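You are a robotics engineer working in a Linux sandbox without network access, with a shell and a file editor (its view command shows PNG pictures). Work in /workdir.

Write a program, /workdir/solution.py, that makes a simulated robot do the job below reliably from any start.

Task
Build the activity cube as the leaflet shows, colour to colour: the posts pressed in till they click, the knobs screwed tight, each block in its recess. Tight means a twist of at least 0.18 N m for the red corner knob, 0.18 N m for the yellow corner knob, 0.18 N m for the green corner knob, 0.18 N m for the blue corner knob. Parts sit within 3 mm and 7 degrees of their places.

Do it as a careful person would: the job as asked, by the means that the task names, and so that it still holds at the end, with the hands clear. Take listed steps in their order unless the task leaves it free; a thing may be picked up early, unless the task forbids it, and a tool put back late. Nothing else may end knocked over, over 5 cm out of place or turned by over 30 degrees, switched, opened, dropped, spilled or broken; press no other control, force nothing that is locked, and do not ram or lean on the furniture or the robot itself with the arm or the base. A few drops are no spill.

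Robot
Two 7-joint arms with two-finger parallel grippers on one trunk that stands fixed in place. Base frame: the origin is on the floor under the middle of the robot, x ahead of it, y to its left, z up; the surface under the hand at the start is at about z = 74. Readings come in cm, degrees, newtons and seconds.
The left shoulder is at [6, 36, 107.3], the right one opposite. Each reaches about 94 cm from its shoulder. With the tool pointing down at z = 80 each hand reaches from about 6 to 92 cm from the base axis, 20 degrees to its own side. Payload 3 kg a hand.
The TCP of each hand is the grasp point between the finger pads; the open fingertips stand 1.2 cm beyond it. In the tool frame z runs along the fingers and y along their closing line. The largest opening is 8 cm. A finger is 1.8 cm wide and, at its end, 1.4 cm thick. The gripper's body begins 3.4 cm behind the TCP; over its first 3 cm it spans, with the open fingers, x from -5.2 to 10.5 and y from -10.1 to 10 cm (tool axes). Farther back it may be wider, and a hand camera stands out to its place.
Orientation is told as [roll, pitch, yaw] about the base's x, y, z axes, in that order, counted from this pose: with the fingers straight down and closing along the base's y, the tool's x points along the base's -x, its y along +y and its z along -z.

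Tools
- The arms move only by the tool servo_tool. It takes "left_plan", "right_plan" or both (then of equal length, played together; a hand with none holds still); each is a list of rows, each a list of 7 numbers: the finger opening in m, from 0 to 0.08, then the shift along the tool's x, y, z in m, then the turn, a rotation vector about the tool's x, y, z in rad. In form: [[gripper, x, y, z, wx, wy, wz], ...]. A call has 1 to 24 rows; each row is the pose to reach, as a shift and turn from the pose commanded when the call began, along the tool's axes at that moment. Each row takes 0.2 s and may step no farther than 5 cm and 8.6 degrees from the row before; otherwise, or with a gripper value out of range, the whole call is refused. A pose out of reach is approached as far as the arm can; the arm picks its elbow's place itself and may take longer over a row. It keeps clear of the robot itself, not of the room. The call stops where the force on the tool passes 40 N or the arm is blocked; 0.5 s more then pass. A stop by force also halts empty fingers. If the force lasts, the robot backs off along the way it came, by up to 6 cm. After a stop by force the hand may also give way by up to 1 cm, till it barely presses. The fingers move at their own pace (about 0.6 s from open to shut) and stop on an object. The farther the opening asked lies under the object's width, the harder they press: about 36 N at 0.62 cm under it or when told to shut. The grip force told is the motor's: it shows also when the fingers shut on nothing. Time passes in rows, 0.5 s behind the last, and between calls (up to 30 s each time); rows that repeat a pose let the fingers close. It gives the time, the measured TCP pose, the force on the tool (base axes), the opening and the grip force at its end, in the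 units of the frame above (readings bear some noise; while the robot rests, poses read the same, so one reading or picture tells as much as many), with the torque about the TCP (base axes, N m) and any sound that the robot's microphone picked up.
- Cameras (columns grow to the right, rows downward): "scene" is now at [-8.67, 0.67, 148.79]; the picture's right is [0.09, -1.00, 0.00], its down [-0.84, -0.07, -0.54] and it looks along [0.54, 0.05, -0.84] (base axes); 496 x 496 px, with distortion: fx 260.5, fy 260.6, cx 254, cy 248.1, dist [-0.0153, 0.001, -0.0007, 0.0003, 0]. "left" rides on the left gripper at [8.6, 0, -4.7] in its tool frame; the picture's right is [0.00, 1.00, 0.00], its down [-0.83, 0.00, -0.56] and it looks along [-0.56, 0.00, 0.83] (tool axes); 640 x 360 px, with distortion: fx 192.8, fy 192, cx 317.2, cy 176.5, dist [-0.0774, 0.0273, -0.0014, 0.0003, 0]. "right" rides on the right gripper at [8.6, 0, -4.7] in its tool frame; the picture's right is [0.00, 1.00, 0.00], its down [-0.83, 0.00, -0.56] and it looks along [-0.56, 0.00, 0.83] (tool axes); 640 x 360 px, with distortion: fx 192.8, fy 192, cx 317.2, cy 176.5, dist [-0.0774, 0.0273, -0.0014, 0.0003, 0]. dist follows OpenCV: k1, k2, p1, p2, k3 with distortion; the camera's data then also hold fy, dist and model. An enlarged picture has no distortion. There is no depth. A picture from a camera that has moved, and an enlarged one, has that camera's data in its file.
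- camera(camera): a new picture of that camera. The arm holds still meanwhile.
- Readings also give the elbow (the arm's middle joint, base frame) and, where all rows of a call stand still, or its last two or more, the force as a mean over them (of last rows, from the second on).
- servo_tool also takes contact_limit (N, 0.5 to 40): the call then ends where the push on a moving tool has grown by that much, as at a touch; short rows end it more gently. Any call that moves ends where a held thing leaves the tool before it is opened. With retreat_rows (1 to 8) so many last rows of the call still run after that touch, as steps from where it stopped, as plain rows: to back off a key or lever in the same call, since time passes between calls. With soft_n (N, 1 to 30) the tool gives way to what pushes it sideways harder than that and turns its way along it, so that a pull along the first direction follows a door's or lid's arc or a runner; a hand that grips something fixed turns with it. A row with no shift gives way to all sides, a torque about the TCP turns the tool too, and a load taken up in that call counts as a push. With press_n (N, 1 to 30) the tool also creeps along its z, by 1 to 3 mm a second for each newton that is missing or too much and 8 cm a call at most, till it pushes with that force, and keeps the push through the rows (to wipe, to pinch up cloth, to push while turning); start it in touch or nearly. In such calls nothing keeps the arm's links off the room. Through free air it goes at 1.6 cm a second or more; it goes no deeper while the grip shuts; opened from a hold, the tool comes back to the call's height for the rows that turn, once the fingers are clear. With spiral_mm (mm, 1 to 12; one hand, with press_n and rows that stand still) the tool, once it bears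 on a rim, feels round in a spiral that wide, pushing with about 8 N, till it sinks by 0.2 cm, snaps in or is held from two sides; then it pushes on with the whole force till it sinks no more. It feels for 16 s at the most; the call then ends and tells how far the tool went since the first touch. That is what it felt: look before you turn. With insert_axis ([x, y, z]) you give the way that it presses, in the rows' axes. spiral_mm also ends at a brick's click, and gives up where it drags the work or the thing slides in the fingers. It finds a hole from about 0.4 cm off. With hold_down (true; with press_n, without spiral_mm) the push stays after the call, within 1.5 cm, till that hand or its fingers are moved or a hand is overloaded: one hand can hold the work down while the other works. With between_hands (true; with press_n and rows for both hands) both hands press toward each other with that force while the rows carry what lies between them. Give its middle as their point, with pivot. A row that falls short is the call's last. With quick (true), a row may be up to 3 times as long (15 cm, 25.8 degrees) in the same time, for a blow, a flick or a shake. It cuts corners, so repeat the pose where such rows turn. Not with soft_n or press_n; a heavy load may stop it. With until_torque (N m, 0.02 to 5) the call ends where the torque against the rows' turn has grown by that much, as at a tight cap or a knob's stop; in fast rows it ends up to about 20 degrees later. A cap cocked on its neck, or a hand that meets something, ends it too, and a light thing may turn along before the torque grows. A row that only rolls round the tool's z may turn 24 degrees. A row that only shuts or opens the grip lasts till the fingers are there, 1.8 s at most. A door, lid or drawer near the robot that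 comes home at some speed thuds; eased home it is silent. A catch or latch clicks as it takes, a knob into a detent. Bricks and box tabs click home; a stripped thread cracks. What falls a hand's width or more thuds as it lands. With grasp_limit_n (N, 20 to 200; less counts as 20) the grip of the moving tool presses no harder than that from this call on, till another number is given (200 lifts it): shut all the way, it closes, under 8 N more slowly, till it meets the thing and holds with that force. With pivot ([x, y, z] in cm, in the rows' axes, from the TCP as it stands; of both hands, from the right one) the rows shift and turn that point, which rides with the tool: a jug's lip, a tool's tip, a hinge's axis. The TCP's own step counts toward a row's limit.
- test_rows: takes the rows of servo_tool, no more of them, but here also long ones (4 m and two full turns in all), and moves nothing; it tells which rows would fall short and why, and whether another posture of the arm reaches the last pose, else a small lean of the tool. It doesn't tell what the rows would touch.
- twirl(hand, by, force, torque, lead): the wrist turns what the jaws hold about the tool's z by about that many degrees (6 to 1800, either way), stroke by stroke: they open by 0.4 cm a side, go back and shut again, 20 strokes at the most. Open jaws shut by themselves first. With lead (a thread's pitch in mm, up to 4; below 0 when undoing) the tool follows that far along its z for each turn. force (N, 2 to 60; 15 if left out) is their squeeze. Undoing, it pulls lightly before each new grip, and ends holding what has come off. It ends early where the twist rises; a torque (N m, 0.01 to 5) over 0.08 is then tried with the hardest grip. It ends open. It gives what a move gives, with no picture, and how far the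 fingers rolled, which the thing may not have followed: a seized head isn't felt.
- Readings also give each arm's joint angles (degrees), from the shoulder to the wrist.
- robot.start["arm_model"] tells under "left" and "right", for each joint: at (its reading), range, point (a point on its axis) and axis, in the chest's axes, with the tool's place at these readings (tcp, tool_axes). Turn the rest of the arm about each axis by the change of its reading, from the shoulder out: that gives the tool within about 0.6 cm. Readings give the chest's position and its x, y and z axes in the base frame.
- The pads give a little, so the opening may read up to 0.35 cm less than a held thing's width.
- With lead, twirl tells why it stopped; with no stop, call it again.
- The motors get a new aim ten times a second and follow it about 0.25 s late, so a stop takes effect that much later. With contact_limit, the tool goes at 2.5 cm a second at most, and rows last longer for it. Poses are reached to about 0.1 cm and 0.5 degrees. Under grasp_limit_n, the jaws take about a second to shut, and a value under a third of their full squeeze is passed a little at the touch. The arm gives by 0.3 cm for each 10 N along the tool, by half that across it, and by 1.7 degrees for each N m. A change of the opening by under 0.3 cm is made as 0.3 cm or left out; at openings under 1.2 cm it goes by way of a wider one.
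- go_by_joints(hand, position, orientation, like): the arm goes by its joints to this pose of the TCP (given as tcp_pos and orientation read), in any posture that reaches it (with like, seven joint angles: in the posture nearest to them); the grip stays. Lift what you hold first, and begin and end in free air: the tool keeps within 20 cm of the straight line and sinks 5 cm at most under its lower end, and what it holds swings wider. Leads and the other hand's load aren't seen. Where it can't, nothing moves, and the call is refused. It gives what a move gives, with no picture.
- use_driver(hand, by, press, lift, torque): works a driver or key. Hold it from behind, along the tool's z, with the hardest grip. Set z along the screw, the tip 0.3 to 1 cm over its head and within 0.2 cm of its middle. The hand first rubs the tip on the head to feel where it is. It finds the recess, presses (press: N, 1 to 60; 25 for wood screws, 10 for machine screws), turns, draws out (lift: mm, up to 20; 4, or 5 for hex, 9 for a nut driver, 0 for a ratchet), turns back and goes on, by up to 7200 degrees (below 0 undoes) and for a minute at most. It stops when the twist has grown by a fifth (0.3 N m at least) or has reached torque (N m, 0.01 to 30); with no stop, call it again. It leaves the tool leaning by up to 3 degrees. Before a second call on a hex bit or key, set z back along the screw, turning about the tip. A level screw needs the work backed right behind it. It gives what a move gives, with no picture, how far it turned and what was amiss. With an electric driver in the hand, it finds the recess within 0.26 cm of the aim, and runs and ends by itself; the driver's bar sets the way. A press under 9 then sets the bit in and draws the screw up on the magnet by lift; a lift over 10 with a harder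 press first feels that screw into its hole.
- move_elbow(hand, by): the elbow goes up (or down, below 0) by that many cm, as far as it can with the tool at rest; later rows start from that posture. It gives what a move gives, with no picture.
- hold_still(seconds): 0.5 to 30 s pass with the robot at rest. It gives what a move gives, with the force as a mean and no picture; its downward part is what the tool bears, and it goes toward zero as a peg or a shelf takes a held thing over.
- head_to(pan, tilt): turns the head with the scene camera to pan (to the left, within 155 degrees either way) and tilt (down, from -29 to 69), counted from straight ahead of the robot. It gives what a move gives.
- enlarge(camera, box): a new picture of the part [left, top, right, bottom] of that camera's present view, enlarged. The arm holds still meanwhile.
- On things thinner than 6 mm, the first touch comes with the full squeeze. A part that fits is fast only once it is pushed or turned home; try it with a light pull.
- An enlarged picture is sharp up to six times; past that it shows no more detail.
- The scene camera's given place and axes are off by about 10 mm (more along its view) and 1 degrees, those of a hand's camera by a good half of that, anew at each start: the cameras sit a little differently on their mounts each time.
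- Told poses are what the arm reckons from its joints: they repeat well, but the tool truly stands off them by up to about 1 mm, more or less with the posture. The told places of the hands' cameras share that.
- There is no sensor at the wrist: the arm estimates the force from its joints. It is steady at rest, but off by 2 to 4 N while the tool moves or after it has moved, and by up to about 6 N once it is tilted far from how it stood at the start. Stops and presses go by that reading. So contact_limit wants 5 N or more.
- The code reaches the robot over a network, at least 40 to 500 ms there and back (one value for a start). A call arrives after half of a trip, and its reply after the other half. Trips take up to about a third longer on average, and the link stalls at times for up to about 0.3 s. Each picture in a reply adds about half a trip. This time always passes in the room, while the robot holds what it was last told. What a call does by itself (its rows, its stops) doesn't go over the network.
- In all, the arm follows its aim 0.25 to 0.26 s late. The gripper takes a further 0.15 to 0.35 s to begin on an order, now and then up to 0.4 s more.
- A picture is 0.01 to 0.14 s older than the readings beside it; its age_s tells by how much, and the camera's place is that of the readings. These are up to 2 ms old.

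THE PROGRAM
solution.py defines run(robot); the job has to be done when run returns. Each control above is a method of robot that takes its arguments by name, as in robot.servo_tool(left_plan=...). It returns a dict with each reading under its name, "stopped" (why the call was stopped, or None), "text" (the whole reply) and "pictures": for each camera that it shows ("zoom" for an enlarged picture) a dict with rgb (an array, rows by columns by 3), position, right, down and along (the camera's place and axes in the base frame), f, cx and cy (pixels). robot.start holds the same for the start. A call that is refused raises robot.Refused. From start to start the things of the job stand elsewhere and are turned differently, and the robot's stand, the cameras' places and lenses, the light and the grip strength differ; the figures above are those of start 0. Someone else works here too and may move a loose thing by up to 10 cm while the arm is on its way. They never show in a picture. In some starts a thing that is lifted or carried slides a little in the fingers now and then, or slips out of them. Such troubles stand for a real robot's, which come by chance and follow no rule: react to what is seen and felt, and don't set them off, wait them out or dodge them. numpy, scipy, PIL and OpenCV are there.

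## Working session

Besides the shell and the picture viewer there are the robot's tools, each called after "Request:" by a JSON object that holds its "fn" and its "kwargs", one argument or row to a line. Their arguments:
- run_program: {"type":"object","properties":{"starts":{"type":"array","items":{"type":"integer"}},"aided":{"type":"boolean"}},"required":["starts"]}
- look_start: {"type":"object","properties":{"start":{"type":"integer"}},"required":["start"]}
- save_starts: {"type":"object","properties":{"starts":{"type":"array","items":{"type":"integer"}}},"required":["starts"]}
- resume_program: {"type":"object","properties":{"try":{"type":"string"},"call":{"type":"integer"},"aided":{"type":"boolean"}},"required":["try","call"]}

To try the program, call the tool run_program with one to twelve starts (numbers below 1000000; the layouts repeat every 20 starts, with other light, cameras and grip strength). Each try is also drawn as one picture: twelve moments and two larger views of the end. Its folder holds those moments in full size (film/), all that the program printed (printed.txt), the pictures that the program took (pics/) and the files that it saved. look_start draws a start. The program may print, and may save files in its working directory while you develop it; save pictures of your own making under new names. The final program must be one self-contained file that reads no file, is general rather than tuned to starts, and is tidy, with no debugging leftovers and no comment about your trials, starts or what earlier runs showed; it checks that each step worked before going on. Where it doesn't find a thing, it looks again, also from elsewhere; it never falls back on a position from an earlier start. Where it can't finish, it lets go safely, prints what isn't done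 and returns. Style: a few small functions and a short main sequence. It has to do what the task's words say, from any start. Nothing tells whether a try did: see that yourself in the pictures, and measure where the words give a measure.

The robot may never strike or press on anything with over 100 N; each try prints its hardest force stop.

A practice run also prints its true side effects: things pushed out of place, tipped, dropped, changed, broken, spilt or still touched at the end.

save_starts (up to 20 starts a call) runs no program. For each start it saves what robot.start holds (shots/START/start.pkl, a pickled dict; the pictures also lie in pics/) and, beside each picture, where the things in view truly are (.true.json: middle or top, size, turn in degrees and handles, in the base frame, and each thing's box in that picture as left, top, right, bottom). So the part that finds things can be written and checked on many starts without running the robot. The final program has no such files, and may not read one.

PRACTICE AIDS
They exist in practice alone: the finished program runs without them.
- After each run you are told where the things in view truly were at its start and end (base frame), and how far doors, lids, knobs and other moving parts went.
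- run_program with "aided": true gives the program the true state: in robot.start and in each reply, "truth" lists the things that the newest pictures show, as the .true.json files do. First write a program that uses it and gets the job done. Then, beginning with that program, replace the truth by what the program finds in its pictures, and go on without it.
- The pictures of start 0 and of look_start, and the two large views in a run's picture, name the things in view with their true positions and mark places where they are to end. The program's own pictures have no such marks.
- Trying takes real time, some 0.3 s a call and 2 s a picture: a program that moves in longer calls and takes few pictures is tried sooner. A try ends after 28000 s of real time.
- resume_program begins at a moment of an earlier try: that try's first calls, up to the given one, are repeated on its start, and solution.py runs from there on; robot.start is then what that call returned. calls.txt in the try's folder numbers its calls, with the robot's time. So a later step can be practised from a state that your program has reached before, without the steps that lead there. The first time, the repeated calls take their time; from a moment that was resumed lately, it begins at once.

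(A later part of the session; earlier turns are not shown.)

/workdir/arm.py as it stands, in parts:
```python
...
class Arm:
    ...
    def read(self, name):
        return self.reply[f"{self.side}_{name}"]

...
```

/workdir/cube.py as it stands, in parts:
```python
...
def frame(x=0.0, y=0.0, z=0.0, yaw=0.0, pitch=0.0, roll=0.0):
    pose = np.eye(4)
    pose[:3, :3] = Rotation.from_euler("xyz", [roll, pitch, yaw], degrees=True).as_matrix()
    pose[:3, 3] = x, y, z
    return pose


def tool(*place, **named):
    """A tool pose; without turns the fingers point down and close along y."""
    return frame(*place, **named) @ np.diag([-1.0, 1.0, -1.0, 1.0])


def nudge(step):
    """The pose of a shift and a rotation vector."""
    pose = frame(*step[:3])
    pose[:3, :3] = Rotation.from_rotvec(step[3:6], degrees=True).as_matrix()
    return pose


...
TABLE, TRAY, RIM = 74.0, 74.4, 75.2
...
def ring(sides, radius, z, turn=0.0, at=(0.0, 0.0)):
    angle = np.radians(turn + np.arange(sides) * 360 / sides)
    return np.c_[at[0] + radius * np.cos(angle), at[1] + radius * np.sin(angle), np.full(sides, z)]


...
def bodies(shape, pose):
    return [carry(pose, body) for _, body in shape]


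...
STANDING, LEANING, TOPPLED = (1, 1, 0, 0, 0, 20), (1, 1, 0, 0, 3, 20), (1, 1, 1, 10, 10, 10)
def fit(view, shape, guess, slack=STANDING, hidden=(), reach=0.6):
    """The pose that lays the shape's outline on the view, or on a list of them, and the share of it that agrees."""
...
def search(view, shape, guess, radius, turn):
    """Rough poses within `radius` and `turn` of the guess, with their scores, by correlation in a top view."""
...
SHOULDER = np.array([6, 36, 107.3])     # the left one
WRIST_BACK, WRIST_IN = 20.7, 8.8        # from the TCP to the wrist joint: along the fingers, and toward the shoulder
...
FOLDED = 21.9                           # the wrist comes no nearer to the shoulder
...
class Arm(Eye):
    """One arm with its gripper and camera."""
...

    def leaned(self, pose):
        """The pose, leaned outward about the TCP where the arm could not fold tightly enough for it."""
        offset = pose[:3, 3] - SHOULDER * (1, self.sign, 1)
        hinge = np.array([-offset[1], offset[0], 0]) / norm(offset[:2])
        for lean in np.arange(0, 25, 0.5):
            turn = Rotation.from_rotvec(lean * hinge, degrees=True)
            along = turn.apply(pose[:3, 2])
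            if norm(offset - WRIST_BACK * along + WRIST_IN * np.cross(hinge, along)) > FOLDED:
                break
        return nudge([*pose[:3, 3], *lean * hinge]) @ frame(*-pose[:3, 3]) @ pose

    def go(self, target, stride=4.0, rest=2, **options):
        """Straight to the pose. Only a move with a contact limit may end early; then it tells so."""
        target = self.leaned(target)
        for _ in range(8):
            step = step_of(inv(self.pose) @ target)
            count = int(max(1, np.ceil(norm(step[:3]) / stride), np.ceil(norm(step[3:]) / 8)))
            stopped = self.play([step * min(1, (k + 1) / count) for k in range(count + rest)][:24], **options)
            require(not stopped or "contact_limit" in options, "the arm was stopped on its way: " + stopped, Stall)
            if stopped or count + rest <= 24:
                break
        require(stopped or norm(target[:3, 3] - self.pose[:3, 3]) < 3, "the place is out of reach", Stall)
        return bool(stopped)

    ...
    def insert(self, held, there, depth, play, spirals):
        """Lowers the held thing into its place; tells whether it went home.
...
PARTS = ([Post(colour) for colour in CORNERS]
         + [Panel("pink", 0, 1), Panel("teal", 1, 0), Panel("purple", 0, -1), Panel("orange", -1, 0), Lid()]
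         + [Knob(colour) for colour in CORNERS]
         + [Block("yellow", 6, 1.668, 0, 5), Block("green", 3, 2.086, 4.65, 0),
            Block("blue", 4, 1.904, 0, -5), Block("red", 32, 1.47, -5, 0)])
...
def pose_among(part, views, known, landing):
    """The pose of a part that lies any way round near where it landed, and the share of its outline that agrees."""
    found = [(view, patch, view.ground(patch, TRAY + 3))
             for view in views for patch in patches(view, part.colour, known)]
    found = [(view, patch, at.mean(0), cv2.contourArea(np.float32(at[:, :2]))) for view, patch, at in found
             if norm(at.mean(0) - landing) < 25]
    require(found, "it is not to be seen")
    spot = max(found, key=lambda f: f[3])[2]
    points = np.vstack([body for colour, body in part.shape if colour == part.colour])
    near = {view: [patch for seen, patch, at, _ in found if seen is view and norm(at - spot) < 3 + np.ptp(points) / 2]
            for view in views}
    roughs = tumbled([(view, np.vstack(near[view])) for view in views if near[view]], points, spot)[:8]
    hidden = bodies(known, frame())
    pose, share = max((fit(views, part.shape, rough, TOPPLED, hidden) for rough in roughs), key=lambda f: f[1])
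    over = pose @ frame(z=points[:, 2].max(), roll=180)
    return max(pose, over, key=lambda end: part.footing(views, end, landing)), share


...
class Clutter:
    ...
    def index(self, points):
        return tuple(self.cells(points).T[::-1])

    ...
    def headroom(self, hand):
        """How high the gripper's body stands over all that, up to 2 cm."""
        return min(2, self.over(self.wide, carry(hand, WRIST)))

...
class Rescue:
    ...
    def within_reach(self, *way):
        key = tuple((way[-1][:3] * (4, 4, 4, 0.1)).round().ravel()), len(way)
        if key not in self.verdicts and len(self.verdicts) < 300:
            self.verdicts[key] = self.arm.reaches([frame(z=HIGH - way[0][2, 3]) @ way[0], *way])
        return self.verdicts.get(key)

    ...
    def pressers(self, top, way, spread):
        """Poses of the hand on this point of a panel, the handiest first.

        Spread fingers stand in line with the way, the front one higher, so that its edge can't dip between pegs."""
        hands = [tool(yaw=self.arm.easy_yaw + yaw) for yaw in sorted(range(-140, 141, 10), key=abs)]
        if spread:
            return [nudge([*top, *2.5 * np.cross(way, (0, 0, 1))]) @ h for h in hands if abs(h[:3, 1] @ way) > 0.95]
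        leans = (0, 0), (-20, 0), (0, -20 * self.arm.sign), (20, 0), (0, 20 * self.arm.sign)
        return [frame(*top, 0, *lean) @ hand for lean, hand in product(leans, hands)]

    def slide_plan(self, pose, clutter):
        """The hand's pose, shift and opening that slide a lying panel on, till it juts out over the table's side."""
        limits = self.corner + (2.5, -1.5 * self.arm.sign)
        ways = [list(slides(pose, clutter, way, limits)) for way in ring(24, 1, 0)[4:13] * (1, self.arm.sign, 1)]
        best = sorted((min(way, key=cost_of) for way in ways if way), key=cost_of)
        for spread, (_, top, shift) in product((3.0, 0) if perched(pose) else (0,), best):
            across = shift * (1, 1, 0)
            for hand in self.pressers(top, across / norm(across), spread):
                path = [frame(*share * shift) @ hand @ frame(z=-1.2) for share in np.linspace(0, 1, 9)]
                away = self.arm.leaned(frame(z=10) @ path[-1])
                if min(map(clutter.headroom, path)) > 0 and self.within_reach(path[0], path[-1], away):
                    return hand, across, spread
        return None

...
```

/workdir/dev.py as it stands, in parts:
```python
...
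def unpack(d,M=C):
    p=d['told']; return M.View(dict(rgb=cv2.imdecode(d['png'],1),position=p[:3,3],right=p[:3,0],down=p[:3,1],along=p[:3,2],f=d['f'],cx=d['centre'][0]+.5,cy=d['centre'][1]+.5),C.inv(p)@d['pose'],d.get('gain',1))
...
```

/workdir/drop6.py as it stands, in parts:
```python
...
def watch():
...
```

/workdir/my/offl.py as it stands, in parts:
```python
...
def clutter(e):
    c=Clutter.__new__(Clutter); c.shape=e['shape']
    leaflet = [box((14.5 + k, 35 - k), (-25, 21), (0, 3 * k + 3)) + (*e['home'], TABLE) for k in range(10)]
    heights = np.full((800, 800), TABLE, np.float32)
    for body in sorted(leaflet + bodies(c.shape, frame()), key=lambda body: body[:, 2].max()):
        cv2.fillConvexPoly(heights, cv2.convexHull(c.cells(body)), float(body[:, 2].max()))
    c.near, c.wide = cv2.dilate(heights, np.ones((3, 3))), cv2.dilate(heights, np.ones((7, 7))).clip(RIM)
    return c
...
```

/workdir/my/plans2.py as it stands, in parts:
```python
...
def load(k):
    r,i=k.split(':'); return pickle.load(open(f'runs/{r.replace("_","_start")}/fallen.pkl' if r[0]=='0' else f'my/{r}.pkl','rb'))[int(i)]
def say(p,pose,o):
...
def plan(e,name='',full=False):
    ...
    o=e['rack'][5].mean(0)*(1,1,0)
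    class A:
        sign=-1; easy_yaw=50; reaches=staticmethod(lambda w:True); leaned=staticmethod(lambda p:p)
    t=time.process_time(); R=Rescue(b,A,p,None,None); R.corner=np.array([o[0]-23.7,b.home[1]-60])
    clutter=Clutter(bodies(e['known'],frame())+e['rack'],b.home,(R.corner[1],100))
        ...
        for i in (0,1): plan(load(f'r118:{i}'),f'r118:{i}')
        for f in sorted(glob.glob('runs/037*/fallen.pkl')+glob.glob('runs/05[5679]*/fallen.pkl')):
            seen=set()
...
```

View /workdir/my/a.png

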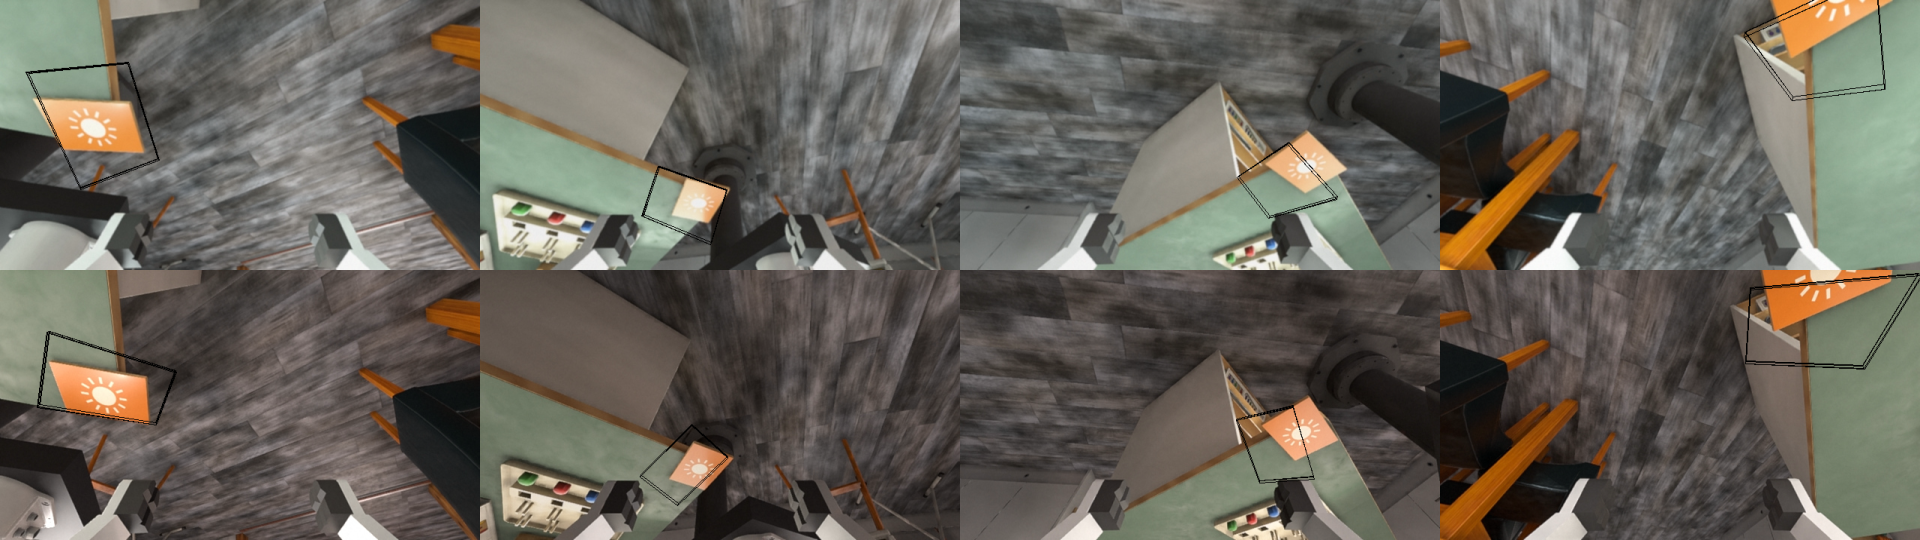

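```bash
cd /workdir; python - <<'E'
s=open('cube.py').read()
def rep(a,b):
    global s
    assert s.count(a)==1,(s.count(a),a)
    s=s.replace(a,b)
old=s[s.index("    def leaned(self, pose):"):s.index("    def go(self, target, stride=4.0")]
rep(old,'''    def hinge(self, pose):
        """The level axis across the way from the shoulder to the pose."""
        x, y, _ = pose[:3, 3] - SHOULDER * (1, self.sign, 1)
        return np.array([-y, x, 0]) / np.hypot(x, y)

    def too_near(self, pose):
        """Whether the arm would have to fold more tightly than it can."""
        wrist = pose[:3, 3] - WRIST_BACK * pose[:3, 2] + WRIST_IN * np.cross(self.hinge(pose), pose[:3, 2])
        return norm(wrist - SHOULDER * (1, self.sign, 1)) < FOLDED

    def leaned(self, pose):
        """The pose, leaned outward about the TCP as far as it is too near."""
        for lean in np.arange(0, 25, 0.5):
            turned = nudge([*pose[:3, 3], *lean * self.hinge(pose)]) @ frame(*-pose[:3, 3]) @ pose
            if not self.too_near(turned):
                break
        return turned

''')
rep('''                away = self.arm.leaned(frame(z=10) @ path[-1])
                if min(map(clutter.headroom, path)) > 0 and self.within_reach(path[0], path[-1], away):
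''','''                free = all(clutter.headroom(step) > 0 and not self.arm.too_near(step) for step in path)
                if free and self.within_reach(path[0], path[-1]):
''')
rep('''    hidden = bodies(known, frame())
    pose, share = max((fit(views, part.shape, rough, TOPPLED, hidden)''','''    hidden, lying = bodies(known, frame()), frame(*landing[:2], TABLE + part.width / 2, pitch=90)
    roughs += [next(search(view, part.shape, lying, 14, 90))[0] for view in views]
    pose, share = max((fit(views, part.shape, rough, TOPPLED, hidden)''')
open('cube.py','w').write(s)
p=open('my/plans2.py').read()
p=p.replace("class A:\n","class A:\n        hinge=classmethod(Arm.hinge); too_near=classmethod(Arm.too_near)\n").replace("runs/05[5679]*/fallen.pkl')","runs/05[5679]*/fallen.pkl')+glob.glob('runs/060*/fallen.pkl')")
open('my/plans2.py','w').write(p)
E
cat > my/rex.py <<'E'
import sys,pickle,glob,time,numpy as np
sys.path.insert(0,'/workdir')
import cube as C, dev
from cube import *
np.set_printoptions(suppress=True,precision=1,linewidth=220)
for k in sys.argv[1:]:
    r,i=k.split(':'); e=pickle.load(open(f'runs/{r.replace("_","_start")}/fallen.pkl','rb'))[int(i)]
    p=[q for q in PARTS if q.name==e['part']][0]; views=[dev.unpack(v) for v in e['views']]; t=time.process_time()
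    pose,share=pose_among(p,views,e['known'],e['landing'])
    m=lambda q: np.vstack(bodies(p.shape,q)).mean(0)
    print(k,p.name,m(pose),pose[2,:3],round(share,2),'| was',m(e['pose']),e['pose'][2,:3],round(e['share'],2),'cpu',round(time.process_time()-t),flush=True)
E
python my/rex.py 060_37:3 060_46:8 060_54:8 060_41:8 060_54:2 059_36:0 060_45:3
python - <<'E'
import sys; sys.path[:0]=['/workdir','/workdir/my']
import cube as N, cube_v8c as O, numpy as np
rng=np.random.default_rng(0); worst=0
for s in (1,-1):
    a=N.Arm.__new__(N.Arm); b=O.Arm.__new__(O.Arm); a.sign=b.sign=s
    for _ in range(400):
        p=N.tool(rng.uniform(22,60),rng.uniform(-50,50),rng.uniform(76,104),rng.uniform(-180,180),rng.normal(0,8),rng.normal(0,8))
        worst=max(worst,np.abs(a.leaned(p)-b.leaned(p)).max())
print('leaned differs by',worst)
E
python my/plans2.py 060_40:0 059_32:4 059_32:0 060_41:4 060_41:5 060_41:7 060_42:6 | cut -c1-250
```

```text
060_37:3 orange panel [ 41.7 -49.4  74.4] [-1.  0.  0.] 0.41 | was [ 46.  -54.7  78.8] [ 0.7  0.3 -0.6] 0.08 cpu 6
060_46:8 orange panel [ 39.4 -60.8  74.4] [-1. -0.  0.] 0.48 | was [ 43.8 -64.5  78. ] [ 0.9 -0.3 -0.2] 0.08 cpu 6
060_54:8 orange panel [ 37.3 -54.   74.2] [ 1. -0.  0.] 0.86 | was [ 37.3 -54.   74.2] [1. 0. 0.] 0.77 cpu 6
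060_41:8 orange panel [ 33.9 -57.   74.3] [-1.  0.  0.] 0.85 | was [ 33.9 -57.   74.3] [ 1. -0.  0.] 0.85 cpu 5
060_54:2 teal panel [ 73.9 -43.5  74.3] [-1.  0.  0.] 0.73 | was [ 74.  -43.5  74.3] [ 1. -0.  0.] 0.63 cpu 6
059_36:0 pink panel [ 54.9 -20.9  80.1] [0.7 0.  0.7] 0.73 | was [ 54.9 -20.9  80.1] [0.7 0.  0.7] 0.73 cpu 7
060_45:3 orange panel [ 53.7 -39.6  80. ] [ 0.  1. -0.] 0.66 | was [ 53.7 -39.6  80. ] [-0.  1. -0.] 0.66 cpu 7
leaned differs by 1.1102230246251565e-16
060_40:0 orange [-2.3 10.9 77.2] sl 1 | drag [-17.9  -4.8]  yaw 28 [-0.3  0. ] | drag [-0.7 -0.7]  yaw 28 [-0.3  0. ] | drag [ 0.8 -1.3]  yaw 28 [-0.3  0. ] | drag [ 0.5 -0.9]  yaw 19 [-0.3  0. ] | NO WAY cpu 10
059_32:4 orange [-3.4  9.7 77.2] sl 1 | drag [-17.5  -0. ]  yaw 28 [-0.3  0. ] | drag [  0. -35.]  yaw 28 [-0.3  0. ] | askew 0 z [0.3 0.9 0. ] x [-0.9  0.3 -0. ] hold [-0.  -5.3  7. ] [ 0.  1. -0.] cpu 6
059_32:0 teal [14.3  9.4 76.3] sl 23 | drag [ 5.5 -9.5]  yaw 52 [0.  0.3] | drag [  0.  -25.5]  yaw 50 | askew 0 z [-0.8  0.6  0. ] x [-0.6 -0.8  0. ] hold [0.  4.7 7. ] [-0.  -0.6 -0.8] cpu 6
060_41:4 orange [-3.5 11.  77.3] sl 0 | drag [-17.5  -0. ] SPREAD yaw 80 | drag [  0.  -35.5]  yaw 52 [0.  0.3] | askew 0 z [0.7 0.7 0. ] x [ 0.7 -0.7 -0. ] hold [-0.  -4.7  7. ] [ 0.   0.3 -0.9] cpu 6
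060_41:5 orange [-15.7   7.7  75.4] sl 10 | drag [-5.5 -0. ]  yaw -52 [0.  0.3] | drag [  0.  -32.5]  yaw 52 [0.  0.3] | askew 0 z [-0.4  0.9 -0. ] x [0.9 0.4 0. ] hold [0.  5.3 7. ] [-0. -1. -0.] cpu 6
060_41:7 orange [-20.4   7.2  74.3] sl 0 | drag [  0. -32.]  yaw 52 [0.  0.3] | askew 0 z [-0.3  1.  -0. ] x [1.  0.3 0. ] hold [0.  4.7 7. ] [-0. -1. -0.] cpu 4
060_42:6 orange [-18.9   7.6  74.3] sl 0 | drag [  0. -33.]  yaw 50 | askew 0 z [-0.5  0.9 -0. ] x [ 0.9  0.5 -0. ] hold [0.  4.7 7. ] [-0.  -0.9 -0.5] cpu 4
```

```bash
cd /workdir; python - <<'E'
s=open('cube.py').read()
def rep(a,b):
    global s
    assert s.count(a)==1,(s.count(a),a)
    s=s.replace(a,b)
rep("leans = (0, 0), (-20, 0), (0, -20 * self.arm.sign), (20, 0), (0, 20 * self.arm.sign)","leans = (0, 0), (20, 0), (-20, 0), (0, -20 * self.arm.sign), (0, 20 * self.arm.sign)")
rep("ring(24, 1, 0)[4:13]","ring(24, 1, 0)[1:13]")
open('cube.py','w').write(s)
E
time python my/plans2.py | cut -c1-190
```

```text
r118:0 orange [-1.   8.3 77.2] sl 1 | drag [-20.  -0.] SPREAD yaw 80 | drag [  0. -34.]  yaw 50 | cpu 1
r118:1 orange [ 0.7  7.  77.3] sl 1 | drag [-21.7  -5.8] SPREAD yaw 90 | drag [  0. -27.]  yaw 50 | cpu 1
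037_0:0 purple [-17.   12.4  75.2] sl 10 | drag [-3.9 -2.2]  yaw 28 [-0.3  0. ] | drag [-0.3 -1. ]  yaw 38 [-0.3  0. ] | drag [ 0.6 -2.4]  yaw 28 [-0.3  0. ] | drag [-0.5 -0.9]  yaw 28 [-0.3
037_1:1 purple [-14.5  13.   75.4] sl 15 | drag [-6.8 -1.8]  yaw 50 | drag [ 0.3 -1. ]  yaw 50 | drag [  0. -11.]  yaw 28 [-0.3  0. ] | drag [ 0. -1.]  yaw 28 [-0.3  0. ] | NO WAY cpu 3
037_12:0 orange [13.1 10.9 76.2] sl 22 | drag [  8.  -13.9]  yaw 50 | drag [  0. -21.]  yaw 50 | cpu 2
037_15:0 purple [-2.4 10.2 77.3] sl 0 | drag [-17.9  -4.8]  yaw 48 [0.3 0. ] | drag [  0. -31.]  yaw 50 | cpu 1
037_3:0 orange [-1.   9.1 77.2] sl 0 | drag [-19.8  -5.3] SPREAD yaw 90 | drag [  0.  -26.5]  yaw 50 | cpu 1
037_5:0 purple [-20.5  22.7  74.3] sl 0 | drag [-0.7 -0.7]  yaw 50 | drag [ 0. -1.]  yaw 50 | drag [ 0. -1.]  yaw 50 | NO WAY cpu 2
037_8:0 orange [ 5.1  8.2 77. ] sl 19 | drag [ 18.2 -10.5]  yaw 50 | drag [ -6.2 -23.2]  yaw 50 | cpu 2
055_0:0 orange [-2.7  9.2 77.3] sl 1 | drag [-18.4  -4.9]  yaw 28 [-0.3  0. ] | NO WAY cpu 3
055_1:1 orange [10.4 20.  75.3] sl 14 | NO WAY cpu 2
055_3:0 purple [-15.7   6.6  75.4] sl 10 | drag [-5.5 -0. ]  yaw 50 | drag [ 0.4 -1.4]  yaw 50 | drag [  0.  -27.5]  yaw 50 | cpu 1
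055_4:0 teal [13.3 10.6 76. ] sl 23 | drag [  0. -27.]  yaw 161 [0.3 0. ] | drag [-16.9  -9.7]  yaw 50 | cpu 2
055_5:0 purple [-21.1  17.9  74.7] sl 8 | NO WAY cpu 2
055_6:2 teal [15.2  5.8 76.3] sl 23 | drag [  6.  -10.4]  yaw 120 | drag [  0. -18.]  yaw 50 | cpu 2
055_7:0 orange [13.7  6.1 76.2] sl 19 | drag [  0.  -20.5]  yaw 50 | drag [-15.6  -9. ]  yaw 50 | cpu 2
055_8:0 purple [-2.4 -0.1 76.3] sl 0 | NO WAY cpu 2
055_9:1 purple [-6.8 25.5 76.3] sl 0 | NO WAY cpu 2
056_1:0 purple [-3.7  9.  77.3] sl 0 | drag [-17.  -0.]  yaw 48 [0.3 0. ] | drag [  0.  -33.5]  yaw 28 [-0.3  0. ] | cpu 1
056_10:0 orange [ 8.   7.8 77.2] sl 22 | drag [ 13.1 -13.1]  yaw 50 | drag [  0.  -20.5]  yaw 50 | cpu 2
056_11:0 teal [13.9 10.2 76.9] sl 11 | drag [  7.5 -13. ]  yaw 42 [0.  0.3] | drag [  0. -22.]  yaw 50 | cpu 2
056_12:0 orange [-3.7  9.7 77.3] sl 1 | drag [-17.  -0.] SPREAD yaw 80 | drag [  0.  -35.5]  yaw 28 [-0.3  0. ] | cpu 1
056_2:0 orange [ 7.7  9.9 77.3] sl 1 | drag [13.  -7.5] SPREAD yaw 50 | drag [  0. -28.]  yaw 50 | cpu 2
056_3:0 purple [-17.   10.   75.1] sl 11 | drag [-3.5 -0. ]  yaw 50 | drag [  0.  -32.5]  yaw 50 | cpu 1
056_3:3 orange [ 9.2  8.9 77.3] sl 0 | drag [ 12. -12.] SPREAD yaw 50 | drag [ -5.2 -19.3]  yaw 50 | cpu 2
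056_4:0 purple [-15.5  11.6  75.4] sl 14 | drag [-5.3 -1.4]  yaw 50 | drag [  0. -36.]  yaw 50 | cpu 1
056_6:0 teal [14.1 10.  77.1] sl 15 | drag [  6.8 -11.7]  yaw 50 | drag [  0. -21.]  yaw 50 | cpu 2
056_6:3 purple [-15.8  10.   75.4] sl 15 | drag [-4.3 -1.2]  yaw 50 | drag [  0. -31.]  yaw 50 | cpu 1
056_8:0 purple [-16.    9.8  75.3] sl 11 | drag [-5. -0.]  yaw 50 | drag [  0.  -35.5]  yaw 50 | cpu 1
056_9:0 teal [13.9  9.9 77. ] sl 12 | drag [  7.3 -12.6]  yaw 42 [0.  0.3] | drag [  0. -22.]  yaw 50 | cpu 2
057_13:0 purple [-15.9  11.1  75.3] sl 12 | drag [-4.8 -1.3]  yaw 50 | drag [  0.  -34.5]  yaw 50 | cpu 1
057_14:0 purple [-16.1  10.8  75.3] sl 13 | drag [-4.3 -2.5]  yaw 50 | drag [  0. -34.]  yaw 50 | cpu 1
057_15:0 orange [-4.4 11.6 77.3] sl 0 | drag [-16.5  -0. ] SPREAD yaw 80 | drag [  0. -37.]  yaw 50 | cpu 1
057_17:0 teal [13.  10.9 76.1] sl 24 | drag [  0.  -27.5]  yaw 161 [0.3 0. ] | drag [-16.   -9.2]  yaw 50 | cpu 2
057_18:0 purple [-15.8  12.2  75.3] sl 13 | drag [-4.8 -2.7]  yaw 50 | drag [  0. -35.]  yaw 50 | cpu 1
057_19:0 teal [12.8 10.7 76.1] sl 23 | drag [  0.  -27.5]  yaw 161 [0.3 0. ] | drag [-16.   -9.2]  yaw 50 | cpu 2
057_19:3 purple [-17.2   9.6  75.4] sl 8 | drag [-3.5 -2. ]  yaw 50 | drag [  0.  -33.5]  yaw 50 | cpu 1
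057_20:0 teal [13.   8.9 76.2] sl 21 | drag [ 8.1 -8.1]  yaw 50 | drag [  0. -24.]  yaw 50 | cpu 2
057_21:0 purple [-3.3 11.4 77.3] sl 0 | drag [-17.5  -0. ]  yaw 48 [0.3 0. ] | drag [  0. -36.]  yaw 28 [-0.3  0. ] | cpu 1
057_23:0 orange [-3.6 11.1 77.3] sl 0 | drag [-17.5  -0. ] SPREAD yaw 80 | drag [  0.  -33.5]  yaw 50 | cpu 1
057_24:0 teal [14.3 11.  75.9] sl 15 | drag [  6.  -22.2]  yaw 52 [0.  0.3] | drag [ -8.5 -14.7]  yaw 50 | cpu 2
059_26:0 orange [-3.  10.9 77.3] sl 0 | drag [-17.4  -4.7] SPREAD yaw 90 | drag [  0.  -28.5]  yaw 50 | cpu 1
059_27:0 purple [-15.8   9.1  75.4] sl 12 | drag [-5. -0.]  yaw 50 | drag [  0.  -32.5]  yaw 50 | cpu 1
059_27:3 orange [-1.9 10.8 77.3] sl 0 | drag [-18.4  -4.9] SPREAD yaw 90 | drag [  0. -29.]  yaw 50 | cpu 1
059_29:0 purple [-15.8  10.7  75.3] sl 14 | drag [-4.8 -1.3]  yaw 50 | drag [  0.  -34.5]  yaw 50 | cpu 1
059_30:0 purple [-16.5  11.1  75.2] sl 11 | drag [-4.5 -0. ]  yaw 50 | drag [  0. -37.]  yaw 50 | cpu 1
059_31:0 purple [-5.6  9.8 77.3] sl 0 | drag [-14.2 -24.7] SPREAD yaw -20 | drag [  0.  -10.5]  yaw 50 | cpu 2
059_31:4 orange [-3.8 11.3 77.3] sl 0 | drag [-17.  -0.] SPREAD yaw 80 | drag [  0.  -36.5]  yaw 50 | cpu 2
059_32:0 teal [14.3  9.4 76.3] sl 23 | drag [ 5.5 -9.5]  yaw 52 [0.  0.3] | drag [  0.  -25.5]  yaw 50 | cpu 2
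059_32:4 orange [-3.4  9.7 77.2] sl 1 | drag [25.6 -6.9] SPREAD yaw 60 | drag [ -7.6 -28.5]  yaw 50 | cpu 3
059_33:0 purple [-15.2   9.9  75.4] sl 15 | drag [-4.8 -1.3]  yaw 50 | drag [  0.  -33.5]  yaw 50 | cpu 1
059_34:0 purple [-15.5  11.2  75.4] sl 13 | drag [-5.3 -1.4]  yaw 50 | drag [  0.  -35.5]  yaw 50 | cpu 1
059_35:0 orange [-1.7 11.4 77.3] sl 0 | drag [-18.5  -0. ] SPREAD yaw 80 | drag [  0. -37.]  yaw 50 | cpu 2
060_37:0 orange [-3.5 11.8 77.3] sl 1 | drag [-17.4  -4.7] SPREAD yaw 90 | drag [  0. -33.]  yaw 50 | cpu 2
060_39:1 orange [ 1.3 10.  77.3] sl 0 | drag [-22.2  -6. ] SPREAD yaw 90 | drag [  0. -30.]  yaw 50 | cpu 1
060_40:0 orange [-2.3 10.9 77.2] sl 1 | drag [-17.9  -4.8]  yaw 28 [-0.3  0. ] | drag [-0.7 -0.7]  yaw 28 [-0.3  0. ] | drag [ 0.8 -1.3]  yaw 28 [-0.3  0. ] | drag [ 0.5 -0.9]  yaw 19 [-0.3 
060_41:0 purple [-4.3  9.7 77.3] sl 0 | drag [-16.4  -4.4]  yaw 0 | drag [  0. -30.]  yaw 28 [-0.3  0. ] | cpu 1
060_41:4 orange [-3.5 11.  77.3] sl 0 | drag [-17.5  -0. ] SPREAD yaw 80 | drag [  0.  -35.5]  yaw 28 [-0.3  0. ] | cpu 2
060_42:0 purple [-4.9  9.9 77.3] sl 0 | drag [-15.9  -4.3]  yaw 0 | drag [  0. -31.]  yaw 28 [-0.3  0. ] | cpu 1
060_42:4 orange [-2.1 10.9 77.3] sl 0 | drag [-18.4  -4.9] SPREAD yaw 90 | drag [  0.  -31.5]  yaw 50 | cpu 2
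060_43:1 orange [ -8.1 -18.5  74.3] sl 0 | drag [ 0.  -4.5]  yaw 50 | cpu 1
060_45:0 orange [ 8.  10.  77.3] sl 0 | drag [ 13.4 -13.4] SPREAD yaw 50 | drag [  0.  -22.5]  yaw 50 | cpu 3
060_46:0 teal [12.6 10.6 76.3] sl 23 | drag [  7.8 -13.4]  yaw 38 [-0.3  0. ] | drag [  0.  -19.5]  yaw 50 | cpu 2
060_46:5 orange [-2.6  9.9 77.3] sl 0 | drag [-18.4  -4.9] SPREAD yaw 90 | drag [  0.  -27.5]  yaw 50 | cpu 1
060_54:0 teal [13.   9.5 76.3] sl 20 | drag [  0. -27.]  yaw 161 [0.3 0. ] | drag [-14.3  -8.2]  yaw 50 | cpu 2
060_54:4 orange [-3.4  9.8 77.3] sl 0 | drag [-17.4  -4.7] SPREAD yaw 90 | drag [  0.  -30.5]  yaw 50 | cpu 1
real	1m49.757s
user	1m46.983s
sys	0m2.544s
```

```bash
cd /workdir; sed -i 's/(0, -20 \* self.arm.sign), (0, 20 \* self.arm.sign)$/(0, -20 * self.arm.sign), (0, 20 * self.arm.sign), (35, 0)/' cube.py; grep -n "leans = " cube.py; python my/plans2.py 060_40:0 055_0:0 037_0:0 | cut -c1-250
```

```text
1366:        leans = (0, 0), (20, 0), (-20, 0), (0, -20 * self.arm.sign), (0, 20 * self.arm.sign), (35, 0)
060_40:0 orange [-2.3 10.9 77.2] sl 1 | drag [-17.9  -4.8]  yaw 28 [-0.3  0. ] | drag [-0.7 -0.7]  yaw 28 [-0.3  0. ] | drag [ 0.8 -1.3]  yaw 28 [-0.3  0. ] | drag [ 0.5 -0.9]  yaw 19 [-0.3  0. ] | NO WAY cpu 10
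055_0:0 orange [-2.7  9.2 77.3] sl 1 | drag [-18.4  -4.9]  yaw 28 [-0.3  0. ] | NO WAY cpu 6
037_0:0 purple [-17.   12.4  75.2] sl 10 | drag [-3.9 -2.2]  yaw 28 [-0.3  0. ] | drag [-0.3 -1. ]  yaw 38 [-0.3  0. ] | drag [ 0.6 -2.4]  yaw 28 [-0.3  0. ] | drag [-0.5 -0.9]  yaw 28 [-0.3  0. ] | NO WAY cpu 9
```

```bash
cd /workdir; sed -i 's/, (35, 0)$//' cube.py; grep -n "leans = " cube.py; sed -i 's/^PLANS=.*/PLANS=[{7:-1},{7:1},{5:1},{6:-1},{6:1},{4:-1},{6:-1,7:-1},{4:1,7:1}]; SALT=5/' drop6.py; cp cube.py my/cube_v9g.py; python -c "import drop6; drop6.watch(); print('ok')"; cat solution.py
```

```text
1366:        leans = (0, 0), (20, 0), (-20, 0), (0, -20 * self.arm.sign), (0, 20 * self.arm.sign)
ok
import sys; sys.path.insert(0,'/workdir')
from drop6 import run
```

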